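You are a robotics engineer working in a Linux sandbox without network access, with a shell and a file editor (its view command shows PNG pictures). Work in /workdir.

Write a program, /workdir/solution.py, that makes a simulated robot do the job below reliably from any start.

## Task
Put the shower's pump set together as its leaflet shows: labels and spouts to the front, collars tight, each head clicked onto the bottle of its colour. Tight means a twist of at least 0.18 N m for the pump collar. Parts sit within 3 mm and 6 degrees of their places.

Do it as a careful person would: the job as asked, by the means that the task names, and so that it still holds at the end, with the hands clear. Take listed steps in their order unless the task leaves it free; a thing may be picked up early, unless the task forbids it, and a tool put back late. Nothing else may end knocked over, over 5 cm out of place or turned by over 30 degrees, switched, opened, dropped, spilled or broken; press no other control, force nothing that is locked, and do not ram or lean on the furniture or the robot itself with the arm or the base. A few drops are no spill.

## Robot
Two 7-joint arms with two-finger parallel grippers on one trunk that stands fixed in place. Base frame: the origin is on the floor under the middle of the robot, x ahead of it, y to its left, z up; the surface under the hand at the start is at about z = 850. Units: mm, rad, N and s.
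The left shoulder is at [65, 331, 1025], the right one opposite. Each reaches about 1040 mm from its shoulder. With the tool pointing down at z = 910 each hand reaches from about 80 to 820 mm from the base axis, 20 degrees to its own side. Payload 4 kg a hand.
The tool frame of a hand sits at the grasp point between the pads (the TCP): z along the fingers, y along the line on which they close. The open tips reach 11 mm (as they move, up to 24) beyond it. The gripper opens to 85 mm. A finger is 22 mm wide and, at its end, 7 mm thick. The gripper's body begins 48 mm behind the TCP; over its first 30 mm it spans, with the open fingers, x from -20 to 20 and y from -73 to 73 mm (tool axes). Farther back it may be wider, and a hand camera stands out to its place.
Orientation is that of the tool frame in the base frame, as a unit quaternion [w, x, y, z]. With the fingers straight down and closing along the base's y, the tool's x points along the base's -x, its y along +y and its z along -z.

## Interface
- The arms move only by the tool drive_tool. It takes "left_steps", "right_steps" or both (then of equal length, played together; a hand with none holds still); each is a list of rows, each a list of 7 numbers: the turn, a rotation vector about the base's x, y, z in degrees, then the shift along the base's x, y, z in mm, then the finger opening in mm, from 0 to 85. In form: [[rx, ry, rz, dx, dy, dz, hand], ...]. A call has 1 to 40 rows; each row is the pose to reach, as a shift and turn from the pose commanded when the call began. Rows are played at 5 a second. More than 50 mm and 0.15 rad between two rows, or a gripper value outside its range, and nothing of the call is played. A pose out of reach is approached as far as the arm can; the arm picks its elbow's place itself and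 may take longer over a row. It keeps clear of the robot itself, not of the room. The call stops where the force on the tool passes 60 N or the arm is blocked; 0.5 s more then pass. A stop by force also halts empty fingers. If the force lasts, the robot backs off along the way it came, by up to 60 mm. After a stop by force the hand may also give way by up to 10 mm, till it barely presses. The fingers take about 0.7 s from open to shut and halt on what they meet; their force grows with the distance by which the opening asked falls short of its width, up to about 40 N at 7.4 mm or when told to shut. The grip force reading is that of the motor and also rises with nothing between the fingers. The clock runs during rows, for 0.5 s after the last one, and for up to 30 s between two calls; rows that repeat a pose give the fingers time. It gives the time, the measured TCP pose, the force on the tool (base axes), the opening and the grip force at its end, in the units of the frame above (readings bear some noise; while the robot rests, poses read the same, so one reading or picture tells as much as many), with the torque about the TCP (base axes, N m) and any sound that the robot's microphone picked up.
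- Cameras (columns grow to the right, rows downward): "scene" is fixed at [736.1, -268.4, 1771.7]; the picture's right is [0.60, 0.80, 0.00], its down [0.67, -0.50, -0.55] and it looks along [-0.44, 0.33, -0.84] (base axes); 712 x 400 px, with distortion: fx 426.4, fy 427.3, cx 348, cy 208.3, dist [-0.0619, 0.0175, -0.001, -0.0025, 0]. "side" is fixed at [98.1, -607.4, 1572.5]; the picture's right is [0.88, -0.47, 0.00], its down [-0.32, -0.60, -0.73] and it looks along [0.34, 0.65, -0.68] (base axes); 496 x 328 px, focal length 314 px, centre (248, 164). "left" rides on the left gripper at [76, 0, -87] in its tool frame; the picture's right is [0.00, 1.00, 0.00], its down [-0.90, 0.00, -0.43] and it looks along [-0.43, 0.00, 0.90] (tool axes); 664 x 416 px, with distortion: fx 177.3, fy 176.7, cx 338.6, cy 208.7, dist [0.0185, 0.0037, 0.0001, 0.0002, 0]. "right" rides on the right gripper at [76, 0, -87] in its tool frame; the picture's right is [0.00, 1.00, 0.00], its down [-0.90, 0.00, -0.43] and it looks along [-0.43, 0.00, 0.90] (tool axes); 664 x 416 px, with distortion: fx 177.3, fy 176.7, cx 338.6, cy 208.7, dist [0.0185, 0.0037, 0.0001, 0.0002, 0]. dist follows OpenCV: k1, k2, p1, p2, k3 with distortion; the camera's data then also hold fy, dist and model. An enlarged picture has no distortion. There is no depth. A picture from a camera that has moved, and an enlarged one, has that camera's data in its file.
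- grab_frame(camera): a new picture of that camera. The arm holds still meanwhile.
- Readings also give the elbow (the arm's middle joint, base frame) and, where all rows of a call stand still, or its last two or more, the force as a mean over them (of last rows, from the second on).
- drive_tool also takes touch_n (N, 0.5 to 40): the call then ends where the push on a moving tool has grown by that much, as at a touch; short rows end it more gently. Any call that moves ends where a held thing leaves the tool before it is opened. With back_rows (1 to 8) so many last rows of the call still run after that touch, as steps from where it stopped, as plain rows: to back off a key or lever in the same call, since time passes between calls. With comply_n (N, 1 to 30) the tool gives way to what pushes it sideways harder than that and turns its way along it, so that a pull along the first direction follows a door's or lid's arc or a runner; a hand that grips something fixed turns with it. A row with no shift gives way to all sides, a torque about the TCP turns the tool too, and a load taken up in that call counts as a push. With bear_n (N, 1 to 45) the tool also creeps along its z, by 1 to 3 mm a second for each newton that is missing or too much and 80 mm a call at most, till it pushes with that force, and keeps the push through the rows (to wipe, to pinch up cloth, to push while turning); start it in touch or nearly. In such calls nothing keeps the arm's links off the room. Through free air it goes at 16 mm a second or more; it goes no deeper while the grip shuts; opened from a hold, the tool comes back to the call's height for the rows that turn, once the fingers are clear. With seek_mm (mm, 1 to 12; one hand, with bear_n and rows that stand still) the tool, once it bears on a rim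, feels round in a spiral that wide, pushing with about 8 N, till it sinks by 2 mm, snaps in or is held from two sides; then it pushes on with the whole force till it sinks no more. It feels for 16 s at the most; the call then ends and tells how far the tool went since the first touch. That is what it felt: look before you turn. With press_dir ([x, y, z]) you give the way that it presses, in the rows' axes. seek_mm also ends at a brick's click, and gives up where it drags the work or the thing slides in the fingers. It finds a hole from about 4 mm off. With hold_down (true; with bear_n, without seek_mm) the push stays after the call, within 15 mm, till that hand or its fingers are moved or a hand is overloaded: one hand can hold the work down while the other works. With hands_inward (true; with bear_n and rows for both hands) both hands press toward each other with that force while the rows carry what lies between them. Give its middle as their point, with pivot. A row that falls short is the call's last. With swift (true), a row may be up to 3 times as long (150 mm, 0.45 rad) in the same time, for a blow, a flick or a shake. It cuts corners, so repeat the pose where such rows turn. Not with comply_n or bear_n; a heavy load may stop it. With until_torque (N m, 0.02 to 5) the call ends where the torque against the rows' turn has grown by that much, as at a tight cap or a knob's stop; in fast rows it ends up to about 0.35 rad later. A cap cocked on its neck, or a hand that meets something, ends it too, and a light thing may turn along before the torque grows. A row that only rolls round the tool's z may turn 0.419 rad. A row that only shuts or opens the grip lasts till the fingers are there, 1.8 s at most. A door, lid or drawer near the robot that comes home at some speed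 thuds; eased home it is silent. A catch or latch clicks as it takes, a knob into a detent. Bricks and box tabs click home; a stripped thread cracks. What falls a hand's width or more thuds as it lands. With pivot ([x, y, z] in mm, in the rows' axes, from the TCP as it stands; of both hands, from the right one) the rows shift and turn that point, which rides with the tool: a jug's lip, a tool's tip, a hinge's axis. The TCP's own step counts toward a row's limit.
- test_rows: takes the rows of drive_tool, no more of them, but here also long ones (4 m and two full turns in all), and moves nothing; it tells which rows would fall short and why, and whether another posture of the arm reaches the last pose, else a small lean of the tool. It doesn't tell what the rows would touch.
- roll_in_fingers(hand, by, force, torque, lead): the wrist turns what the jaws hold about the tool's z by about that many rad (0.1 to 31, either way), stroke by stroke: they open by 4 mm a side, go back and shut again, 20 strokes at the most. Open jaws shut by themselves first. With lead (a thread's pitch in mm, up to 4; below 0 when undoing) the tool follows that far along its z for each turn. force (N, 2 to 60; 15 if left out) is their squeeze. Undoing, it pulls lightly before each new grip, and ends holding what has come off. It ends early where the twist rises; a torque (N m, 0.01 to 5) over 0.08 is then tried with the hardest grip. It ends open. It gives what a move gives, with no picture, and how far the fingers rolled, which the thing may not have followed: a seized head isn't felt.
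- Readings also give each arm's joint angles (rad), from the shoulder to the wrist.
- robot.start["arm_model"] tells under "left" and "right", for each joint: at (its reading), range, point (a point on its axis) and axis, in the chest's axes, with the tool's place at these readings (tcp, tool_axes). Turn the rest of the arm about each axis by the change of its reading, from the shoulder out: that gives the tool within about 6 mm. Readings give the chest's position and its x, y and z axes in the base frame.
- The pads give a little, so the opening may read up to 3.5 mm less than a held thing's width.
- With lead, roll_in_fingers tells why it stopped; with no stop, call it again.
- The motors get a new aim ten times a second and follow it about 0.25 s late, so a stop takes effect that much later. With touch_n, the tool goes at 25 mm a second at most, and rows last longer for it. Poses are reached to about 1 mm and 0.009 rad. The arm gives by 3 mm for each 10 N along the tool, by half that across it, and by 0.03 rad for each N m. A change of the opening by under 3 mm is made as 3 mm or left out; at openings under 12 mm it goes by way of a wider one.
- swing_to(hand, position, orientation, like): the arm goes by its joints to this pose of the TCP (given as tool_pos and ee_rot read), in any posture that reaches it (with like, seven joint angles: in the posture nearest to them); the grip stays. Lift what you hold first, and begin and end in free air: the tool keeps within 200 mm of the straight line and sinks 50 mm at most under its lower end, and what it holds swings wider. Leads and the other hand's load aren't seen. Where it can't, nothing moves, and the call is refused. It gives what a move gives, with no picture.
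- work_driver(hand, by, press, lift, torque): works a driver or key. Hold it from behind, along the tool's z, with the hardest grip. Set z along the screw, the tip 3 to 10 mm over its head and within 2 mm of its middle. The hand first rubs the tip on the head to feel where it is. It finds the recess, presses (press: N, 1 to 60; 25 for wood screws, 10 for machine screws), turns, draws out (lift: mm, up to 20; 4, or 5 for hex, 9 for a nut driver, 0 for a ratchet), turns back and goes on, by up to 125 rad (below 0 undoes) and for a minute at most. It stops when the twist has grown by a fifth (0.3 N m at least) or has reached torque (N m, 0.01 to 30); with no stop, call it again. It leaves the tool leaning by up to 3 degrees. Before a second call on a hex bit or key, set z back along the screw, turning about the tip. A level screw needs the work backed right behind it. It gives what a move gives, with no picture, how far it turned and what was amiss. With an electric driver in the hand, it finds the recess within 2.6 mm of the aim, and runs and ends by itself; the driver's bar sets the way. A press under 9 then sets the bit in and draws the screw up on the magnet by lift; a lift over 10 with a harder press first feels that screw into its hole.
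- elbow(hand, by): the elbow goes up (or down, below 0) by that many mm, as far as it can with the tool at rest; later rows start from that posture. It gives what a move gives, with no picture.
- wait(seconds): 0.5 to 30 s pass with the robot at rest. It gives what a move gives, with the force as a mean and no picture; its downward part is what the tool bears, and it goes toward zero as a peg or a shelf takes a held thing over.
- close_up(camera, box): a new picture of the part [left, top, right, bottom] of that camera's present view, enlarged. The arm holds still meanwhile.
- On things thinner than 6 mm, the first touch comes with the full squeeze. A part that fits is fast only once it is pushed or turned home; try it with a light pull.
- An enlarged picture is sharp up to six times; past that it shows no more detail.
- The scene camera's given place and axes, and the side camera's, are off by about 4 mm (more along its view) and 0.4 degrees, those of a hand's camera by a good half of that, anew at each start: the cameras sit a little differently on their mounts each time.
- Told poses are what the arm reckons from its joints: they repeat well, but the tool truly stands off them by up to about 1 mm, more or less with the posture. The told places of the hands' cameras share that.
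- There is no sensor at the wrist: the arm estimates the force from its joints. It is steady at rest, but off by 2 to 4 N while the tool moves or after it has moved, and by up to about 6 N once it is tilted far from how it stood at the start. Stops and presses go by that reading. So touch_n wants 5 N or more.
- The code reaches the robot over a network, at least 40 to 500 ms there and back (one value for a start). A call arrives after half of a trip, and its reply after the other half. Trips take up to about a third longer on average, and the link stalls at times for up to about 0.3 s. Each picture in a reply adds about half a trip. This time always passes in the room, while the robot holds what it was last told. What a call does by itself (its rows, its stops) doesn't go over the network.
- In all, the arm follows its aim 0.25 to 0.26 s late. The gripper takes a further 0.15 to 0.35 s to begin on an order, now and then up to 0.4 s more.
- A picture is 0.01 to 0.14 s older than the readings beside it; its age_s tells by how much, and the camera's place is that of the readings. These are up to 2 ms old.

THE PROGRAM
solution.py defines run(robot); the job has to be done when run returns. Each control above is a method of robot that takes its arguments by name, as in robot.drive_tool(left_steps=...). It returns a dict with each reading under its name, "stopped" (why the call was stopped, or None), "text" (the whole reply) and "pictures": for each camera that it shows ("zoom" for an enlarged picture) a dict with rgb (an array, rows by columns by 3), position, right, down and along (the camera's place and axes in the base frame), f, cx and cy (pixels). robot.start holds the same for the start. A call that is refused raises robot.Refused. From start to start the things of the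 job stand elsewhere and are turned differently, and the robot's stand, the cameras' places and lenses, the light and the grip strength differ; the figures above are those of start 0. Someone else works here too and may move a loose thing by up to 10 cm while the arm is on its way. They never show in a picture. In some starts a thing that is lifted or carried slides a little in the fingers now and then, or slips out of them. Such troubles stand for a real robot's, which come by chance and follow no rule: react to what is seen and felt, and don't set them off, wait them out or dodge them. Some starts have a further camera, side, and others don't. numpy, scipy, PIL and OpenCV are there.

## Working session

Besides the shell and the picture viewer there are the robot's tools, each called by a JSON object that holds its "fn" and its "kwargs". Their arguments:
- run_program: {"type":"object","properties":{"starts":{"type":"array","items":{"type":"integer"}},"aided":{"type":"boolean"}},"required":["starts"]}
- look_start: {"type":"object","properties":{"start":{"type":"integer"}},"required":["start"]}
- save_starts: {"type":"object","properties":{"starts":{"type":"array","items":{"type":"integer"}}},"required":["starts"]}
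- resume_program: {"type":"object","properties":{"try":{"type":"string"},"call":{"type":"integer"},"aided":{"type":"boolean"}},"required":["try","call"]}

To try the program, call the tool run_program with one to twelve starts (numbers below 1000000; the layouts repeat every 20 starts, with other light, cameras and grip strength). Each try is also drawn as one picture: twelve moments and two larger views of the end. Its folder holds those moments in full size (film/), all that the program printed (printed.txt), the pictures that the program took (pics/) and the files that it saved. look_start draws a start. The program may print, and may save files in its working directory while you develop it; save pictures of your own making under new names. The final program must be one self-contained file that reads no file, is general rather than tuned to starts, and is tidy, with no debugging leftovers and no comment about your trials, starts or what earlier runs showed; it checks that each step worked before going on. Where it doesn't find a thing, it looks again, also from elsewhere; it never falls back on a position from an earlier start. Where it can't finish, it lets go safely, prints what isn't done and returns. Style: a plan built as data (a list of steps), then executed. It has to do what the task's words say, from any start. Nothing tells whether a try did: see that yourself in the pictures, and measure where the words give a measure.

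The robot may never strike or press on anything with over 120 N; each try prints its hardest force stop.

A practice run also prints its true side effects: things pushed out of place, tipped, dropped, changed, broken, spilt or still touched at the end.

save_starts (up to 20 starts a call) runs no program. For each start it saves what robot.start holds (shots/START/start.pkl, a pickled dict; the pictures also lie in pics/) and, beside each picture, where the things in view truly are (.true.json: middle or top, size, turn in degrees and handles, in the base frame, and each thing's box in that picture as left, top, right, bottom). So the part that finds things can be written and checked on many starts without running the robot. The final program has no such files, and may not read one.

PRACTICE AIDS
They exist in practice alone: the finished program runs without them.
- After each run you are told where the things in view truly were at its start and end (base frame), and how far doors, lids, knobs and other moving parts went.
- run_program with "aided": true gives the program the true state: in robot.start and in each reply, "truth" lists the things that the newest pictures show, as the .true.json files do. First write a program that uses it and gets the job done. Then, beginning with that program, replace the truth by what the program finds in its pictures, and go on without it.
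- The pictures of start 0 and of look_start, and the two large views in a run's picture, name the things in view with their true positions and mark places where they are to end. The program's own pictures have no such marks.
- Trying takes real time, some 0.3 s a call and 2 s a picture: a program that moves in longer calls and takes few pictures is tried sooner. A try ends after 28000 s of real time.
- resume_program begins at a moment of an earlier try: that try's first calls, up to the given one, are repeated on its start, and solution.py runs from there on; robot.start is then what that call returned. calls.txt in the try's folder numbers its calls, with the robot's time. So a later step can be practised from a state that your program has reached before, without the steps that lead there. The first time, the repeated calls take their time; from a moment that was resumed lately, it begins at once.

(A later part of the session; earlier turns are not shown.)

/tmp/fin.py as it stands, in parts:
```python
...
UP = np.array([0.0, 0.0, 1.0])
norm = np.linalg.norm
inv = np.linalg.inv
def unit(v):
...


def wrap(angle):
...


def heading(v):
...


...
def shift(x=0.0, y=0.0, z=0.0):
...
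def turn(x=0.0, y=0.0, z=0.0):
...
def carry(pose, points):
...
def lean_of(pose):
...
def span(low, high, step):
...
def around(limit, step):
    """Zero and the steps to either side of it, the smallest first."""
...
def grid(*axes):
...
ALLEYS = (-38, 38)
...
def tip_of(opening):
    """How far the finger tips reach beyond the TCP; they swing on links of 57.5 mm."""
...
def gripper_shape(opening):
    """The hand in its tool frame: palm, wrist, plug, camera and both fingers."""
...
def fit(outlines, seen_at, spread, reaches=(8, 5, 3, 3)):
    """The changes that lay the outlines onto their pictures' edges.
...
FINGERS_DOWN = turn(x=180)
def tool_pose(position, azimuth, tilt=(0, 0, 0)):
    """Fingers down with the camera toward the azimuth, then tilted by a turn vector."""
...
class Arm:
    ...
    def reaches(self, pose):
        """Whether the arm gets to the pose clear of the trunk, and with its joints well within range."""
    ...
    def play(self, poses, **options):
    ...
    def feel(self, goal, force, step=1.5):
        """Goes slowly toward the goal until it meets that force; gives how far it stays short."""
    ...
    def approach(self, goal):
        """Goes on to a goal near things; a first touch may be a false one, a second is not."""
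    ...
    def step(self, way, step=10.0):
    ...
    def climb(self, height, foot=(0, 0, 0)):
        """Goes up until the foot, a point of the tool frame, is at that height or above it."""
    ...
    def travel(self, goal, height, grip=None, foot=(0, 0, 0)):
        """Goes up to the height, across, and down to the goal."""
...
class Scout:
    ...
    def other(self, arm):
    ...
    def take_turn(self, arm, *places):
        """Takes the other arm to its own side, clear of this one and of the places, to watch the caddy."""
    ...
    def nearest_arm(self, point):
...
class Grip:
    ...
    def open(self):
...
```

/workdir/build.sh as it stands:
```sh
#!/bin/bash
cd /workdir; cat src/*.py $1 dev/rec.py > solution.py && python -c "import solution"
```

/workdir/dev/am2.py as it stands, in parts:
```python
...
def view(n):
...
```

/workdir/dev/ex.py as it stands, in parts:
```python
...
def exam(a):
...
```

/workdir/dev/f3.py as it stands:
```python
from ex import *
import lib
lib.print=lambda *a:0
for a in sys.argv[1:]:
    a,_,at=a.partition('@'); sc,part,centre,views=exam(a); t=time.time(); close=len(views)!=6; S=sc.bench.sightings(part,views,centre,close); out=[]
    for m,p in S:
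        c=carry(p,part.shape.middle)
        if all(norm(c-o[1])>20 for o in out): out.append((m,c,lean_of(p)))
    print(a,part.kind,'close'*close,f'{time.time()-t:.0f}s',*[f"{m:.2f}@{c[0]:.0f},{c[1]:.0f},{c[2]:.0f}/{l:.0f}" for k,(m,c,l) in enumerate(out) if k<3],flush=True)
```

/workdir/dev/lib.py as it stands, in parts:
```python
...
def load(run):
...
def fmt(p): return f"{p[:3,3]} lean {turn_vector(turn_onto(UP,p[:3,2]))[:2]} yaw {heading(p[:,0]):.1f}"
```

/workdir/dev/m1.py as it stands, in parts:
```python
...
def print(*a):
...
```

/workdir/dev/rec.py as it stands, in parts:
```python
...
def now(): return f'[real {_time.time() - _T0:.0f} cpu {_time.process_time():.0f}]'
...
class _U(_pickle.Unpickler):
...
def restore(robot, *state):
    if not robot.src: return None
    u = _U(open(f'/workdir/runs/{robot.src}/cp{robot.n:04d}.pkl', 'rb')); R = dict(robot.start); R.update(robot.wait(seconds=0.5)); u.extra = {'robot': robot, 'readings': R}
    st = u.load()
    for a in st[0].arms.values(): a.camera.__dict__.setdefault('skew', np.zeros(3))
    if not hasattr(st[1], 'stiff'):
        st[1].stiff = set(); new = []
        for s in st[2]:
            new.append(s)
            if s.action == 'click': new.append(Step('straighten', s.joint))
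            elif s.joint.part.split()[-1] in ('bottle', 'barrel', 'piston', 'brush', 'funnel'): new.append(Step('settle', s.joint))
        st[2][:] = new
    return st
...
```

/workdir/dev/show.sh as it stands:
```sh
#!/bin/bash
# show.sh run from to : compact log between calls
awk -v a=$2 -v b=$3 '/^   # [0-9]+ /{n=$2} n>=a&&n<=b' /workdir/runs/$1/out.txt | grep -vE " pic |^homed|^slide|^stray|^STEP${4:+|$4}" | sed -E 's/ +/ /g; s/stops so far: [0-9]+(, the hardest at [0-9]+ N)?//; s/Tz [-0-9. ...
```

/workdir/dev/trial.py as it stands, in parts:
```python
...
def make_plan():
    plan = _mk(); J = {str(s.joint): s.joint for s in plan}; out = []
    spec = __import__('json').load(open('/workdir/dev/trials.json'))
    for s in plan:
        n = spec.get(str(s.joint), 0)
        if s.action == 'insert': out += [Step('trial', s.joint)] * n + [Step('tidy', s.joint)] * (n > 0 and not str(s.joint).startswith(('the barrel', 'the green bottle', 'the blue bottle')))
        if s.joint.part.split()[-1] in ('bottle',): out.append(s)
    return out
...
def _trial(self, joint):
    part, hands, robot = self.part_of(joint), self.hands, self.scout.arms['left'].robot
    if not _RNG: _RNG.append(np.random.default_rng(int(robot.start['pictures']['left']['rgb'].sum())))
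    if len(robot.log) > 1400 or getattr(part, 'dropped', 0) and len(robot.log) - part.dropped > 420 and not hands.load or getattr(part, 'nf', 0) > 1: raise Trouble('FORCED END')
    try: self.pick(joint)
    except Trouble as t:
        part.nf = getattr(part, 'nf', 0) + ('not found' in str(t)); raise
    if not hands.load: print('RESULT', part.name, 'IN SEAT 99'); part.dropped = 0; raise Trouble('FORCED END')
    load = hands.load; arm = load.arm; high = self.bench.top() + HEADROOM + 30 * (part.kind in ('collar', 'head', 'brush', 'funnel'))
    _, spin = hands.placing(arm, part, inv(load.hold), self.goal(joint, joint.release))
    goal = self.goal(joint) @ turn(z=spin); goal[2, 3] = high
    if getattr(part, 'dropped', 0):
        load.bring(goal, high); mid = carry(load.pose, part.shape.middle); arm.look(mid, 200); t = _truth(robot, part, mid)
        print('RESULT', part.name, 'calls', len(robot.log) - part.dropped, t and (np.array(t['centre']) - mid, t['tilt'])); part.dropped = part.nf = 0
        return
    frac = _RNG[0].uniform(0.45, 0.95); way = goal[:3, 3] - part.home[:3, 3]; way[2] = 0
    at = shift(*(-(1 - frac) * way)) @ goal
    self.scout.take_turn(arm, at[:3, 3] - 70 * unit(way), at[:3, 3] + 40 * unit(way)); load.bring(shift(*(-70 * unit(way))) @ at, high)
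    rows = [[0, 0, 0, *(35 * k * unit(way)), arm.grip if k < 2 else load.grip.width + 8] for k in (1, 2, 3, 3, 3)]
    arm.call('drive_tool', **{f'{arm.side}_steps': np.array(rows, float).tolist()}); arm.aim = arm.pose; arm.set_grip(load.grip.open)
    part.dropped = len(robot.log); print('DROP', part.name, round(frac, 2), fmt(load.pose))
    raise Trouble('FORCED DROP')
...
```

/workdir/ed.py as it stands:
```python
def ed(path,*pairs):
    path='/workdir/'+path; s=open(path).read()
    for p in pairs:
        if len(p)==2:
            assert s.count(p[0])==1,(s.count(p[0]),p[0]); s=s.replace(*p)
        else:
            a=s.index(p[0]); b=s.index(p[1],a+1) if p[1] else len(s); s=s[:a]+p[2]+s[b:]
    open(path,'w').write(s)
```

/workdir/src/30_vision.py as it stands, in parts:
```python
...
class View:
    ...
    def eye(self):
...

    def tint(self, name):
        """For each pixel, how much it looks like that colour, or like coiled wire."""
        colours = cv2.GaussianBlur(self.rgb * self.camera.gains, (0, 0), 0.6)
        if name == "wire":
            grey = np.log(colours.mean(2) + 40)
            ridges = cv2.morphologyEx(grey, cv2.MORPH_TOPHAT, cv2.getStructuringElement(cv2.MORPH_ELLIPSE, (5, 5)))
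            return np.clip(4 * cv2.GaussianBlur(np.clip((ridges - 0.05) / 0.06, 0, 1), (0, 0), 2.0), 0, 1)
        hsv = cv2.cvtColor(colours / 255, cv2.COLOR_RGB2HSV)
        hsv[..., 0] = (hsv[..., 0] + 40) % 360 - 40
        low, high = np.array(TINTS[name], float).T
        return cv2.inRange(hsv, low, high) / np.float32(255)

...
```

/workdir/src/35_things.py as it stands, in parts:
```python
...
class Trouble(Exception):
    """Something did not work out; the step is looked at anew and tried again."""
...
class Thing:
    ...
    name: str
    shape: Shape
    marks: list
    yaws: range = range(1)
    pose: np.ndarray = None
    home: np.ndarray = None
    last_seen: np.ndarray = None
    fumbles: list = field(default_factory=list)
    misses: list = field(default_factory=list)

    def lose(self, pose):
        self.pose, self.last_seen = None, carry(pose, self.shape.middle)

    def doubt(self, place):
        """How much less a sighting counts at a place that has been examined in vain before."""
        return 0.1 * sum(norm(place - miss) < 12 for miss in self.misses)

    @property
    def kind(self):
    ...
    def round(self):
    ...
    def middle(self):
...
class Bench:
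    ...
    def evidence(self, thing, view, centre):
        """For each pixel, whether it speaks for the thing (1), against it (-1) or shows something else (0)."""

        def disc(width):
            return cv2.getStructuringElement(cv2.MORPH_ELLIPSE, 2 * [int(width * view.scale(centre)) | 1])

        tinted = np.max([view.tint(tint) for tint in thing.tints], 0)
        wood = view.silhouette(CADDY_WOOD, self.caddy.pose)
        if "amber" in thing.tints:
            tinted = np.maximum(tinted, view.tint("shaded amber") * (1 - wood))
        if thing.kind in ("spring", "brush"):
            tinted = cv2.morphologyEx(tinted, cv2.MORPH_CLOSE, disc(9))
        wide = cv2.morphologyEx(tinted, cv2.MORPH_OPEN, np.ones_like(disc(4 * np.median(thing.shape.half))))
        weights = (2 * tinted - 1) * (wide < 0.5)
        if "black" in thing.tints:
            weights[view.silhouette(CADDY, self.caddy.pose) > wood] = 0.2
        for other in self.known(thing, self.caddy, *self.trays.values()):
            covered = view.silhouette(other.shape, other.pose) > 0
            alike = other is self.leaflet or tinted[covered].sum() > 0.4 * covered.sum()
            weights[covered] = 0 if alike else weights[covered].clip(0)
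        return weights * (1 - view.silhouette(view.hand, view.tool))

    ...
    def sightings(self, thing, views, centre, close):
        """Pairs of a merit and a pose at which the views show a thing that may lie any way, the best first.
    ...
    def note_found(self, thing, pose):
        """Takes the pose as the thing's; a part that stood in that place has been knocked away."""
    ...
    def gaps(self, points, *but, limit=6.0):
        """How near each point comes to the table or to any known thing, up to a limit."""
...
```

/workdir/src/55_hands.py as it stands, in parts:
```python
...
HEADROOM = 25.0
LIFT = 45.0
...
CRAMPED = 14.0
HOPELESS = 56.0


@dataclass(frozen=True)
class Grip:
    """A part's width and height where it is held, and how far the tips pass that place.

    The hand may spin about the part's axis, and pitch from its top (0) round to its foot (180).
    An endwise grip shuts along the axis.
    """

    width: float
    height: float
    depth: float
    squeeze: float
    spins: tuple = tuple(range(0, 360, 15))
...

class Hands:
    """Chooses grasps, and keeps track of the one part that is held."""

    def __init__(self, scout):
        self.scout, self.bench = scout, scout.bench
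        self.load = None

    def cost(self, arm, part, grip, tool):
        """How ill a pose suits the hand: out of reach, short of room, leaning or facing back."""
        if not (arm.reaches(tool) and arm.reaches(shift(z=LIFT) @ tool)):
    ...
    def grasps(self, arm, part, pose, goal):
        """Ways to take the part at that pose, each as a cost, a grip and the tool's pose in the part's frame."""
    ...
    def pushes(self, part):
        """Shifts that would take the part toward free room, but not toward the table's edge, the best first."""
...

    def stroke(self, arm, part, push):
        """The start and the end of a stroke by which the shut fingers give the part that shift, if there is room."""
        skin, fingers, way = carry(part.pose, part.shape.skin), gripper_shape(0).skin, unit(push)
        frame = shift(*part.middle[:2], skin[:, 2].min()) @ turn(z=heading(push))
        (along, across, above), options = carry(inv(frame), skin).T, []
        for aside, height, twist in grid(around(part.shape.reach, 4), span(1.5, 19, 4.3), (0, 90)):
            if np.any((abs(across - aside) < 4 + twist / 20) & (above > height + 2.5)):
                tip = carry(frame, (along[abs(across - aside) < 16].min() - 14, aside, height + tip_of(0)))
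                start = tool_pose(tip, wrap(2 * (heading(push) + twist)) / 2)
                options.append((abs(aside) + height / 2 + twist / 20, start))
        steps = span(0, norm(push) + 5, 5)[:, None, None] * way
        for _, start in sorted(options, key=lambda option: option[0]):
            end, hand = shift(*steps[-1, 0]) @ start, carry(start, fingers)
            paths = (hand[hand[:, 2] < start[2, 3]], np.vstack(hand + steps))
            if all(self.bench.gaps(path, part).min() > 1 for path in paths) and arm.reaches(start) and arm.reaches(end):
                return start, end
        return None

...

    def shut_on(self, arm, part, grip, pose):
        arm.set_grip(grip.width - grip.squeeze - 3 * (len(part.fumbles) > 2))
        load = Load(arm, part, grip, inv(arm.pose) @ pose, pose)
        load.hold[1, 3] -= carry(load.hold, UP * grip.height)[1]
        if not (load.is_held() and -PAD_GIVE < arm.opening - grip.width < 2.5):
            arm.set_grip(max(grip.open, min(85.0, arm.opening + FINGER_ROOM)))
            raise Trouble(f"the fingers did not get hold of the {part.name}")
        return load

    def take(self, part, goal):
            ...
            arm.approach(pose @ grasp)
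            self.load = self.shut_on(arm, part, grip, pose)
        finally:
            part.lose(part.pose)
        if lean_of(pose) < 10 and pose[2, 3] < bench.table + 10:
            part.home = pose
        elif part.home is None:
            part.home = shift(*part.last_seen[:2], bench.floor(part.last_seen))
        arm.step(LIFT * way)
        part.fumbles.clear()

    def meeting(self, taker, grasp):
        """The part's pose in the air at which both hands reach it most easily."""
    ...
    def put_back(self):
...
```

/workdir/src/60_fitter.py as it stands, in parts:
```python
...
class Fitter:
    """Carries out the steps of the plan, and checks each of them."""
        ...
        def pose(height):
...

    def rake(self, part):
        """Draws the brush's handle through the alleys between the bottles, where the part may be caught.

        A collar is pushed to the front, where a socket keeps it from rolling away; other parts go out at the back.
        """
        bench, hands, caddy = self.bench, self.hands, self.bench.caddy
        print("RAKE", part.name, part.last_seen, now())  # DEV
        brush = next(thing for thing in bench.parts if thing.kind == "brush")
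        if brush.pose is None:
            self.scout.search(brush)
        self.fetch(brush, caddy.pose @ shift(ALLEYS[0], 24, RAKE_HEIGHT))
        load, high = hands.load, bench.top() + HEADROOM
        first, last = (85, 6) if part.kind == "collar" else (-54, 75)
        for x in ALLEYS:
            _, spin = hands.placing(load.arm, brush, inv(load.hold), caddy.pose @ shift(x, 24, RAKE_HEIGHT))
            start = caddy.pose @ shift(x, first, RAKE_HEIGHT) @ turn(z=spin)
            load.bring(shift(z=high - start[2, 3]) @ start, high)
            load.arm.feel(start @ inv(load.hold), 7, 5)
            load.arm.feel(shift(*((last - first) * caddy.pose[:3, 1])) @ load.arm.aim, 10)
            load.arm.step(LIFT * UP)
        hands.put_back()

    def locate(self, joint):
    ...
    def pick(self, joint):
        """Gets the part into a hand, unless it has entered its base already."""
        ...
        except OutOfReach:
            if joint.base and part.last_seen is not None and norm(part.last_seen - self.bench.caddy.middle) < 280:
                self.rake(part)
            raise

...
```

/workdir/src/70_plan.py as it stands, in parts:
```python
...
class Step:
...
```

View /workdir/v/a.png

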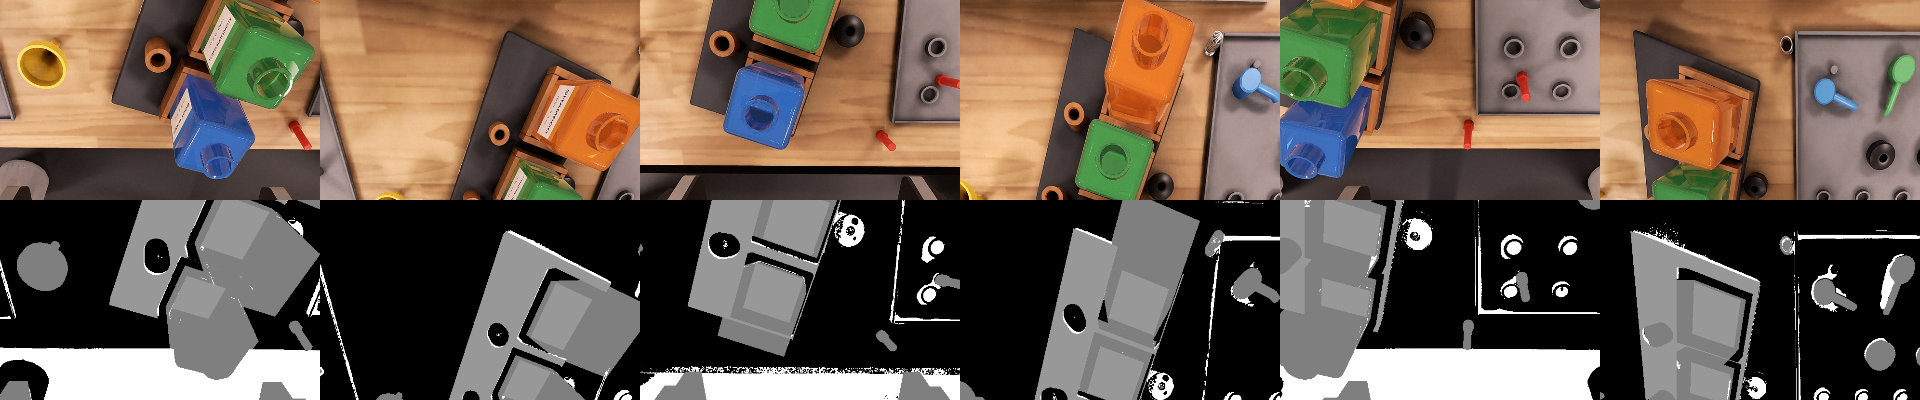

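```bash
cd /workdir && cp -r src old/src_n && python - <<'E'
from ed import ed
ed('src/30_vision.py',
('''    def tint(self, name):
''','''    def beyond(self, x, z):
        """For each pixel, whether it shows something farther ahead than a line across the base frame."""
        across, down, along = np.array([self.eye[2] - z, 0, x - self.eye[0]]) @ self.pose[:3, :3]
        rows, columns = np.indices(self.rgb.shape[:2])
        return (columns - self.centre[0]) * across + (rows - self.centre[1]) * down + self.focus * along > 0

    def tint(self, name):
'''))
ed('src/35_things.py',
('''        if thing.kind in ("spring", "brush"):
            tinted = cv2''','''        tinted = tinted * view.beyond(self.edge + 6, self.table)
        if thing.kind in ("spring", "brush"):
            tinted = cv2'''),
('''    misses: list = field(default_factory=list)
''','''    misses: list = field(default_factory=list)
    shoves: list = field(default_factory=list)
'''))
ed('src/55_hands.py',
('HOPELESS = 56.0','HOPELESS = 36.0'),
('''    def stroke(self, arm, part, push):''','''    def shut_on(''','''    def strokes(self, part, push):
        """Ways for the shut fingers to give the part that shift: from behind, or by dragging it with its top."""
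        skin, way = carry(part.pose, part.shape.skin), unit(push)
        frame = shift(*part.middle[:2], skin[:, 2].min()) @ turn(z=heading(push))
        along, across, above = carry(inv(frame), skin).T
        for aside, height, twist in grid(around(part.shape.reach, 4), span(1.5, 28, 4.3), (0, 90)):
            met = along[(abs(across - aside) < 4 + twist / 20) & (above > height + 2.5)]
            if len(met):
                behind, azimuth = along[abs(across - aside) < 16].min() - 14, wrap(2 * (heading(push) + twist)) / 2
                start = tool_pose(carry(frame, (behind, aside, height + tip_of(0))), azimuth)
                yield Stroke(abs(aside) + height / 2 + twist / 20, start, push + (met.min() - behind - 9) * way)
        top = skin[above > above.max() - 1].mean(0)
        for azimuth, tilt in itertools.product(range(-90, 91, 30), grid(around(12, 12), around(12, 12), [0])):
            yield Stroke(12 + norm(tilt) / 10, tool_pose(top, azimuth, tilt) @ shift(z=-tip_of(0)), push, True)

    def can_make(self, arm, part, stroke):
        """Whether the stroke is a new one, in reach, and clear of all other things."""
        start, hand = stroke.start, carry(stroke.start, gripper_shape(0).skin)
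        if any(norm((start - earlier)[:3, 3]) < 5 for earlier in part.shoves):
            return False
        if not (arm.reaches(start) and arm.reaches(shift(*stroke.way) @ start)):
            return False
        steps = np.linspace(np.zeros(3), stroke.way, int(norm(stroke.way) / 5) + 2)
        paths = (hand[hand[:, 2] < start[2, 3]], hand, np.vstack(hand + steps[:, None]))
        return all(self.bench.gaps(path, part).min() > 1 for path in paths)

    def make_room(self, arm, part, goal):
        """Shifts a part that the fingers cannot get round to where they best can, if there is a way."""
        options = []
        for push in self.pushes(part):
            strokes = sorted(self.strokes(part, push), key=lambda stroke: stroke.cost)
            if stroke := next((stroke for stroke in strokes if self.can_make(arm, part, stroke)), None):
                ways = self.grasps(arm, part, shift(*push) @ part.pose, goal)
                options.append((min((way[0] for way in ways), default=np.inf) + len(options) / 4, stroke))
                if options[-1][0] < CRAMPED or len(options) > 15:
                    break
        if not options:
            return
        _, stroke = min(options, key=lambda option: option[0])
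        print("sweep", "drag" * stroke.drags, round(stroke.cost, 1), fmt(stroke.start @ FINGERS_DOWN), stroke.way[:2], [round(o[0]) for o in options if o[0] < 1e9], now())  # DEV
        part.lose(part.pose)
        part.fumbles.clear()
        part.shoves.append(stroke.start)
        self.scout.take_turn(arm, stroke.start[:3, 3], stroke.start[:3, 3] + stroke.way)
        arm.travel(shift(z=40) @ stroke.start, self.bench.top() + 2 * HEADROOM, 0)
        arm.approach(shift(z=4 * stroke.drags) @ stroke.start)
        if stroke.drags:
            arm.feel(shift(z=-5) @ stroke.start, 6)
            arm.play([shift(z=-3) @ arm.aim])
        arm.feel(shift(*stroke.way) @ arm.aim, 8 + 6 * stroke.drags)
        arm.step(LIFT * UP)
        raise Trouble(f"the {part.name} had to be pushed clear first")

'''),
('''class Hands:
''','''@dataclass(frozen=True)
class Stroke:
    """A straight move of the shut fingers that shifts a part."""

    cost: float
    start: np.ndarray
    way: np.ndarray
    drags: bool = False


class Hands:
'''),
('''        arm.step(LIFT * way)
        part.fumbles.clear()
''','''        arm.step(LIFT * way)
        part.fumbles.clear()
        part.shoves.clear()
'''))
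ed('src/60_fitter.py',
('''            load.arm.step(LIFT * UP)
        hands.put_back()
''','''            load.arm.climb(high, load.hold[:3, 3])
        part.last_seen = None
        hands.put_back()
'''),
('''            if joint.base and part.last_seen is not None and norm(part.last_seen - self.bench.caddy.middle) < 280:
''','''            if joint.base and self.may_be_in_alley(part):
'''),
('''    def rake(self, part):
''','''    def may_be_in_alley(self, part):
        """Whether the part was last seen between two bottles, or in the air near them."""
        if part.last_seen is None:
            return False
        x, y, z = carry(inv(self.bench.caddy.pose), part.last_seen)
        between = any(abs(x - alley) < 16 for alley in ALLEYS) and -14 < y < 62
        return between or (z > 120 and np.hypot(x, y) < 220)

    def rake(self, part):
'''))
E
cd dev && cat > sw.py <<'E'
from ex import *
import lib
lib.now=lambda:''
# sw.py RUN:call : what make_room would do after that examination
class Stop(Exception): pass
for a in sys.argv[1:]:
    sc,part,place,views=exam(a); B=sc.bench; part.shoves=[]
    m,p=B.sightings(part,views,place,True)[0]; B.note_found(part,p); H=Hands(sc); arm=sc.nearest_arm(part.middle)
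    goal=B.caddy.pose@shift(0,24,150); t=time.time()
    print(a,part.kind,round(m,2),carry(inv(B.caddy.pose),part.middle),round(lean_of(p)),'cost',[round(min((w[0] for w in H.grasps(r,part,p,goal)),default=999)) for r in (arm,sc.other(arm))],flush=True)
    def stop(*a): raise Stop
    sc.take_turn=stop
    try: H.make_room(arm,part,goal); print('  none')
    except Stop: pass
    print('  ',round(time.time()-t),'s',flush=True)
E
(python f3.py 049_311:152 049_311:175 049_235:374 049_235:397 049_235:409 > /tmp/o1.txt 2>&1 &) ; timeout 550 python sw.py 049_304:1109 049_304:272 049_307:260 049_318:169; cat /tmp/o1.txt
```

```text
049_304:1109 head 1.13 [ -6.86 -30.4   26.77] 180 cost [44, 44]
  none
   6 s
049_304:272 collar 0.84 [-15.69 -24.16  33.63] 90 cost [44, 44]
sweep drag 12.0 [367.16 -63.32 923.26] lean [-0. -0.] yaw 30.0 [ -0. -50.] [1] 
   6 s
049_307:260 collar 0.85 [-74.77 -26.51  28.12] 0 cost [40, 40]
sweep drag 12.0 [355.33 -23.81 912.32] lean [-0.  0.] yaw -30.0 [ -0. -50.] [2] 
   5 s
049_318:169 collar 0.92 [37.17 39.05 57.  ] 100 cost [46, 46]
  none
   3 s
049_311:152 collar  53s 0.88@383,-27,861/0 0.45@359,35,908/87 0.41@500,-180,885/74
049_311:175 collar  55s 0.94@383,-26,861/0 0.65@430,26,910/91 0.24@400,97,879/0
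049_235:374 collar  47s 0.36@474,-223,886/109 0.29@387,104,907/90 0.26@486,-168,871/90
```

```bash
cd /workdir/dev && cat /tmp/o1.txt | tail -2; cat > sw2.py <<'E'
from ex import *
sc,part,place,views=exam('049_304:1109'); B=sc.bench; part.shoves=[]
m,p=B.sightings(part,views,place,True)[0]; B.note_found(part,p); H=Hands(sc); arm=sc.nearest_arm(part.middle)
P=H.pushes(part); print(len(P),[np.round(x[:2]@B.caddy.pose[:2,:2]).tolist() for x in P[:12]]); print(fmt(inv(B.caddy.pose)@p))
out=[]
for s in H.strokes(part,P[0]):
    if s.drags:
        hand=carry(s.start,gripper_shape(0).skin); g=B.gaps(hand,part); out.append((round(g.min(),1),np.round(carry(inv(B.caddy.pose),hand[g.argmin()])).tolist(),np.round(carry(inv(B.caddy.pose)@s.start,(0,0,tip_of(0)))).tolist(),round(s.cost,1)))
for o in sorted(out)[::-1][:6]: print(o)
E
python sw2.py
```

```text
049_235:397 collar  45s 0.91@542,36,866/90 0.50@475,-166,871/100 0.03@403,-14,878/0
049_235:409 collar  50s 0.26@479,-167,871/90 0.21@390,102,908/84 0.19@431,68,878/0
21 [[8.0, -29.0], [15.0, -26.0], [21.0, -21.0], [40.0, -69.0], [43.0, -25.0], [8.0, -13.0], [4.0, -14.0], [11.0, -11.0], [26.0, -15.0], [13.0, -7.0], [57.0, -56.0], [15.0, -4.0]]
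[-20.16 -26.22  35.81] lean [-179.45   -6.57] yaw -107.3
(np.float64(0.7), [-31.0, -38.0, 41.0], [-20.0, -26.0, 36.0], np.float64(13.2))
(np.float64(0.4), [-29.0, -35.0, 36.0], [-20.0, -26.0, 36.0], np.float64(13.2))
(np.float64(-0.4), [-31.0, -30.0, 39.0], [-20.0, -26.0, 36.0], np.float64(13.7))
(np.float64(-0.8), [56.0, -2.0, 102.0], [-20.0, -26.0, 36.0], np.float64(13.7))
(np.float64(-0.8), [-32.0, -32.0, 39.0], [-20.0, -26.0, 36.0], np.float64(13.7))
(np.float64(-1.5), [-32.0, -30.0, 37.0], [-20.0, -26.0, 36.0], np.float64(13.2))
```

```bash
cd /workdir && python - <<'E'
from ed import ed
ed('src/55_hands.py',
('''        top = skin[above > above.max() - 1].mean(0)
        for azimuth, tilt in itertools.product(range(-90, 91, 30), grid(around(12, 12), around(12, 12), [0])):
            yield Stroke(12 + norm(tilt) / 10, tool_pose(top, azimuth, tilt) @ shift(z=-tip_of(0)), push, True)
''','''        top, nearby = skin[above > above.max() - 1].mean(0), grid(around(1, 1), around(1, 1), [0])
        for azimuth, aside, tilt in itertools.product(range(-90, 91, 30), 4 * nearby, 12 * nearby):
            start = tool_pose(top + aside, azimuth, tilt) @ shift(z=-tip_of(0))
            yield Stroke(12 + norm(aside) / 2 + norm(tilt) / 10, start, push, True)
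'''))
E
cd dev; (timeout 550 python sw.py 049_304:1109 049_318:169 049_307:570 049_307:517 > /tmp/o1.txt 2>&1 &) ; timeout 500 python sw.py 048_235:670 048_304:624 048_302:204 048_311:297 048_313:280 2>&1 | tail -20; sleep 20; cat /tmp/o1.txt
```

```text
048_235:670 head 0.95 [-79.55  80.94   9.39] 180 cost [43, 43]
sweep drag 13.2 [283.78  23.66 891.25] lean [ -0. -12.] yaw 0.0 [  0. 130.] [9] 
   3 s
048_304:624 head 1.05 [-39.87  -3.59  52.03] 135 cost [56, 55]
  none
   4 s
048_302:204 collar 0.96 [-10.43 -36.1   28.42] 179 cost [40, 40]
sweep drag 12.0 [330.47 -78.43 912.82] lean [-0.  0.] yaw -90.0 [ 15.   -25.98] [1] 
   3 s
048_311:297 collar 0.99 [-29.99 138.49  18.98] 150 cost [9, 9]
sweep  3.0 [358.42 -74.16 884.5 ] lean [-0.  0.] yaw -30.0 [ 30.31 -17.5 ] [9] 
   2 s
Traceback (most recent call last):
  File "/workdir/dev/sw.py", line 8, in <module>
    m,p=B.sightings(part,views,place,True)[0]; B.note_found(part,p); H=Hands(sc); arm=sc.nearest_arm(part.middle)
        ~~~~~~~~~~~~~~~~~~~~~~~~~~~~~~~~~~^^^
IndexError: list index out of range
049_304:1109 head 1.13 [ -6.86 -30.4   26.77] 180 cost [44, 44]
sweep drag 15.2 [363.05 -70.96 909.25] lean [12. -0.] yaw 29.5 [-15.   -25.98] [1] 
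   4 s
049_318:169 collar 0.92 [37.17 39.05 57.  ] 100 cost [46, 46]
  none
   3 s
049_307:570 head 1.03 [-77.44 -17.96  37.34] 122 cost [59, 58]
sweep drag 15.2 [332.4  -42.78 923.49] lean [12.  0.] yaw -59.4 [ 12.94 -48.3 ] [9] 
   4 s
049_307:517 head 1.04 [-69.64 -20.95  42.35] 98 cost [44, 44]
sweep drag 12.0 [365.36  -6.74 927.8 ] lean [-0.  0.] yaw -30.0 [ -0. -50.] [2] 
   4 s
```

```bash
cd /workdir && awk '/^   # [0-9]+ /{n=$2} n>=142&&n<=300&&/^(SEEN|EXAM|TRUTH)/{print n, $0}' runs/048_start313/out.txt | cut -c1-140; cd dev; python - <<'E'
from ex import *
sc,part,place,views=exam('048_313:280'); print(place,len(views),sc.bench.edge)
E
```

```text
155 SEEN collar [ 431.95 -140.24  878.55] 0.62
167 EXAM collar [ 422.06 -117.35  868.06] lean [-0.02 -0.02] yaw 0.0 0.67
167 TRUTH (array([ 368., -152.,  907.]), 99) err False
167 SEEN collar [ 441.7  -112.72  878.56] 0.61
181 EXAM collar [ 434.67 -120.78  868.06] lean [ 0.02 -0.  ] yaw -0.0 0.58
181 TRUTH (array([ 368., -152.,  907.]), 99) err False
196 SEEN collar [  81.92 -400.94  865.87] 0.6
204 EXAM collar [  57.44 -375.8   865.96] lean [89.78 -6.26] yaw -94.0 0.63
204 TRUTH (array([ 368., -152.,  907.]), 99) err False
218 SEEN collar [ 170.52 -210.69  868.17] 0.83
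227 EXAM collar [ 159.08 -238.17  871.06] lean [0.   0.02] yaw 178.2 0.77
227 TRUTH (array([ 368., -152.,  907.]), 99) err (array([-209.01,  -86.16,  -46.44]), 180)
242 SEEN collar [ 156.5  -249.42  860.57] 0.55
250 EXAM collar [ 160.15 -265.19  865.96] lean [87.23 22.14] yaw -75.8 0.72
250 TRUTH (array([ 368., -152.,  907.]), 99) err (array([-205.27, -123.37,  -41.13]), 90)
268 SEEN collar [  4.29 -36.03 860.56] 0.56
280 EXAM collar [-34.39  -8.88 865.96] lean [-82.  -37.1] yaw 114.3 0.9
280 TRUTH (array([ 368., -152.,  907.]), 99) err (array([-406.72,  152.68,  -41.13]), 90)
289 SEEN collar [-39.72  -5.07 865.87] 1.0
297 EXAM collar [-25.63  -3.93 865.96] lean [-73.58 -51.83] yaw 125.2 0.95
297 TRUTH (array([ 368., -152.,  907.]), 99) err (array([-399.68,  156.65,  -41.13]), 90)
[  4.29 -36.03 860.56] 4 179.35148426405385
```

```bash
cd /workdir && python - <<'E'
from ed import ed
ed('dev/rec.py',
('''    u = _U(open(f'/workdir/runs/{robot.src}/cp{robot.n:04d}.pkl', 'rb')); R = dict(robot.start); R.update(robot.wait(seconds=0.5)); u.extra = {'robot': robot, 'readings': R}
    st = u.load()
''','''    f = f'/workdir/runs/{robot.src}/ex{robot.n:04d}.pkl'; ex = __import__('os').path.exists(f)
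    u = _U(open(f if ex else f'/workdir/runs/{robot.src}/cp{robot.n:04d}.pkl', 'rb')); R = dict(robot.start); R.update(robot.wait(seconds=0.5)); u.extra = {'robot': robot, 'readings': R}
    st = u.load()
    for p in st[0].bench.parts: p.__dict__.setdefault('shoves', [])
    if ex:
        sc, part, place, _ = st; fit = Fitter(sc); step = next(s for s in make_plan() if s.action == 'trial' and s.joint.part == part.name)
        fit.chosen[step.joint] = part; part.dropped = 1; part.nf = 0; part.last_seen = place
        return sc, fit, [step, Step('tidy', step.joint)]
'''))
E
echo '["049_start307", 260]' > dev/resume.json; ./build.sh dev/trial.py; sed -n 258,263p runs/049_start307/calls.txt | cut -c1-150; ls runs/049_start307/ex026*
```

```text
258 673.2 s close_up
259 675.9 s drive_tool
260 676.3 s close_up
261 708.6 s drive_tool
262 710.4 s drive_tool
263 711.7 s drive_tool
runs/049_start307/ex0260.pkl
```

{"fn": "resume_program", "kwargs": {"try": "049_start307", "call": 260, "aided": true}}

```text
start 307: the program ran to its end; ended at 956 s after 81 calls; force stops 0; side effects: none; picture: runs/050_start307/film.png
truly, at the start (base frame, mm): shower caddy base middle [375.0, 54.0, 872.0], turned 56.0 degrees; pump barrel middle [351.0, 249.0, 910.0], turned -90.0 degrees; pump spring middle [301.0, -256.0, 866.0], turned -90.0 degrees; pump piston middle [271.0, -322.0, 877.0], turned 28.0 degrees; empty shampoo bottle middle [432.0, 340.0, 912.0], turned -90.0 degrees; pump barrel middle [350.0, 311.0, 910.0], turned -90.0 degrees; pump spring middle [327.0, -120.0, 861.0], turned 87.0 degrees; pump piston middle [277.0, -388.0, 877.0], turned 143.0 degrees; empty conditioner bottle middle [432.0, 426.0, 912.0], turned -90.0 degrees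; pump barrel middle [351.0, 374.0, 910.0], turned -90.0 degrees; pump spring middle [277.0, -226.0, 866.0], turned 129.0 degrees; pump piston middle [292.0, -352.0, 877.0], turned -48.0 degrees; empty body wash bottle middle [432.0, 254.0, 912.0], turned -90.0 degrees; refill funnel middle [206.0, 202.0, 878.0], turned -48.0 degrees; bottle brush middle [272.0, 360.0, 908.0], turned -90.0 degrees; pump collar middle [361.0, -180.0, 865.0], turned -88.0 degrees
truly, at the end (base frame, mm): shower caddy base middle [375.0, 54.0, 872.0], turned 56.0 degrees; pump barrel middle [351.0, 249.0, 910.0], turned -90.0 degrees; pump spring middle [301.0, -256.0, 866.0], turned -90.0 degrees; pump piston middle [271.0, -322.0, 877.0], turned 28.0 degrees; empty shampoo bottle middle [313.0, 3.0, 925.0], turned 56.0 degrees; pump barrel middle [350.0, 311.0, 910.0], turned -90.0 degrees; pump spring middle [322.0, -135.0, 861.0], turned 161.0 degrees; pump piston middle [277.0, -388.0, 877.0], turned 143.0 degrees; empty conditioner bottle middle [355.0, 68.0, 925.0], turned 56.0 degrees; pump barrel middle [351.0, 374.0, 910.0], turned -90.0 degrees; pump spring middle [277.0, -226.0, 866.0], turned 129.0 degrees; pump piston middle [292.0, -352.0, 877.0], turned -48.0 degrees; empty body wash bottle middle [397.0, 130.0, 925.0], turned 56.0 degrees; refill funnel middle [206.0, 202.0, 878.0], turned -48.0 degrees; bottle brush middle [272.0, 360.0, 908.0], turned -90.0 degrees; pump collar middle [363.0, -180.0, 865.0], turned 25.0 degrees
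```

```bash
cd /workdir && dev/show.sh 050_start307 20 60 | grep -v "^SEEN" | head -60
```

```text
EXAM collar [355.2 -23.23 867.84] lean [-0.18 -0.52] yaw -5.5 0.85
TRUTH (array([354., -24., 878.]), 0) err (array([1.2 , 0.79, 0.34]), 1)
FOUND collar [355.2 -23.23 867.84] lean [-0.18 -0.52] yaw -5.5
sweep drag 12.0 [355.01 -23.16 912.46] lean [-0. 0.] yaw -30.0 [ -0. -50.] [2] [real 819 cpu 91]
 # 21 r [355.5, -23.0, 1031.7] F [-1.5, -0.4, 0.1] op 0.0 31.7  
 # 22 r [354.8, -23.7, 953.2] F [-0.4, -1.1, -0.8] op 0.0 31.2  
 # 23 r {8} [355.1, -23.1, 916.4] F [-0.2, -0.4, 0.7] op 0.0 31.4  
 # 24 r {6} [355.5, -22.7, 913.1] F [-1.1, -1.2, 0.3] op 0.0 31.7   7 : touch
 # 25 r [355.6, -22.6, 913.0] F [-1.6, -0.5, 6.1] op 0.0 34.0  
 # 26 r {14} [355.9, -71.3, 914.0] F [0.3, 1.5, 8.5] op 0.0 32.2  
 # 27 r [355.0, -73.2, 955.2] F [0.0, 0.2, -0.9] op 0.0 31.5  
 # 28 r [355.2, -72.9, 1032.0] F [0.3, 0.0, 0.1] op 0.0 31.7  
Could not yet trial the collar of the green bottle: the collar had to be pushed clear first.
 # 29 r [355.0, -73.2, 1069.9] F [0.2, 0.1, -1.5] op 0.0 31.8  
 # 30 r [365.9, 88.2, 1092.0] F [-0.1, 0.0, 0.0] op 85.3 0.2  
 # 33 r [266.6, -23.3, 1070.2] F [-0.1, -0.4, -0.4] op 85.3 0.0  
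 # 34 r [267.1, -23.1, 1063.5] F [0.3, 0.2, 0.4] op 85.3 0.0  
 # 37 r [267.1, -23.3, 1070.0] F [0.8, -0.1, -1.3] op 85.3 0.0  
 # 38 r [366.1, -136.1, 1092.3] F [-0.3, 0.0, -0.1] op 85.3 0.0  
 # 41 r [288.2, -112.2, 1070.2] F [0.0, -0.5, 0.5] op 85.3 0.0  
 # 43 r [386.6, -113.6, 1092.1] F [-1.0, -0.8, -0.3] op 85.3 0.0  
 # 45 r [246.7, -8.5, 1069.3] F [0.6, -0.7, 0.2] op 85.3 0.1  
 # 46 r [247.1, -8.7, 1058.3] F [0.0, -0.1, -0.5] op 85.3 0.0  
 # 48 r [247.3, -8.7, 1069.7] F [0.1, -0.5, 0.4] op 85.3 0.0  
 # 49 r [247.9, -217.4, 1069.5] F [0.1, -0.2, -0.3] op 85.3 0.0  
 # 50 r [247.6, -217.0, 1058.0] F [-0.2, -0.3, 0.3] op 85.3 0.1  
EXAM collar [ 357.94 -111.15 870.76] lean [-178.34 -19.62] yaw -128.9 0.94
TRUTH (array([ 357., -112., 860.]), 180) err (array([0.87, 0.88, 0.26]), 179)
FOUND collar [ 357.94 -111.15 870.76] lean [-178.34 -19.62] yaw -128.9
grasp right 2.4 6 [ -4.78 0.01 -11.34] lean [ -0.46 -164.59] yaw 179.8
 # 52 r [367.3, -99.3, 1031.5] F [-1.5, -1.0, -0.3] op 42.4 0.1  
 # 53 r [367.2, -100.1, 966.4] F [-0.7, 0.3, 0.2] op 42.4 0.0  
 # 54 r {8} [367.4, -99.5, 920.2] F [-0.1, -1.0, 0.8] op 42.4 0.0  
PICK collar [ 357.43 -111.95 870.77] lean [-177.5 -26.38] yaw -127.0 moved [-0.51 -0.8 0.01] 0.85
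 # 56 r {8} [360.3, -108.1, 882.1] F [0.5, 0.2, -0.3] op 42.4 0.0  
 # 57 r [360.4, -107.9, 882.3] F [0.6, 0.1, -0.3] op 32.0 25.5  
 # 58 r [368.0, -99.6, 925.6] F [-1.0, -1.2, -1.5] op 32.0 25.4  
pass 4.5 [ 0. -0. 25.99] lean [0. 0.] yaw -90.0 [ 430. -6. 1179.69] lean [-90. 0.] yaw 180.0 [real 1088 cpu 186]
 # 59 r [368.1, -99.7, 1180.4] F [-0.3, -1.0, -0.2] op 32.0 25.1  
 # 60 l [324.2, 372.8, 1179.4] F [3.5, 0.3, -1.4] op 42.9 0.2  
```

```bash
cd /workdir && python - <<'E'
from ed import ed
ed('dev/trial.py',("in ('bottle',): out.append(s)","in ('bottle', 'barrel'): out.append(s)"),("len(robot.log) > 1400","len(robot.log) > 1050"),("part.dropped > 420","part.dropped > 330"))
E
echo '{"the spring of the green bottle":2,"the piston of the blue bottle":2,"the collar of the green bottle":2,"the green head of the green bottle":2}' > dev/trials.json
./build.sh dev/trial.py; rm -rf runs/04[0-6]*/pics; df -h /workdir | tail -1
```

```text
/dev/vda        252G  7.7G   74G  10% /
```

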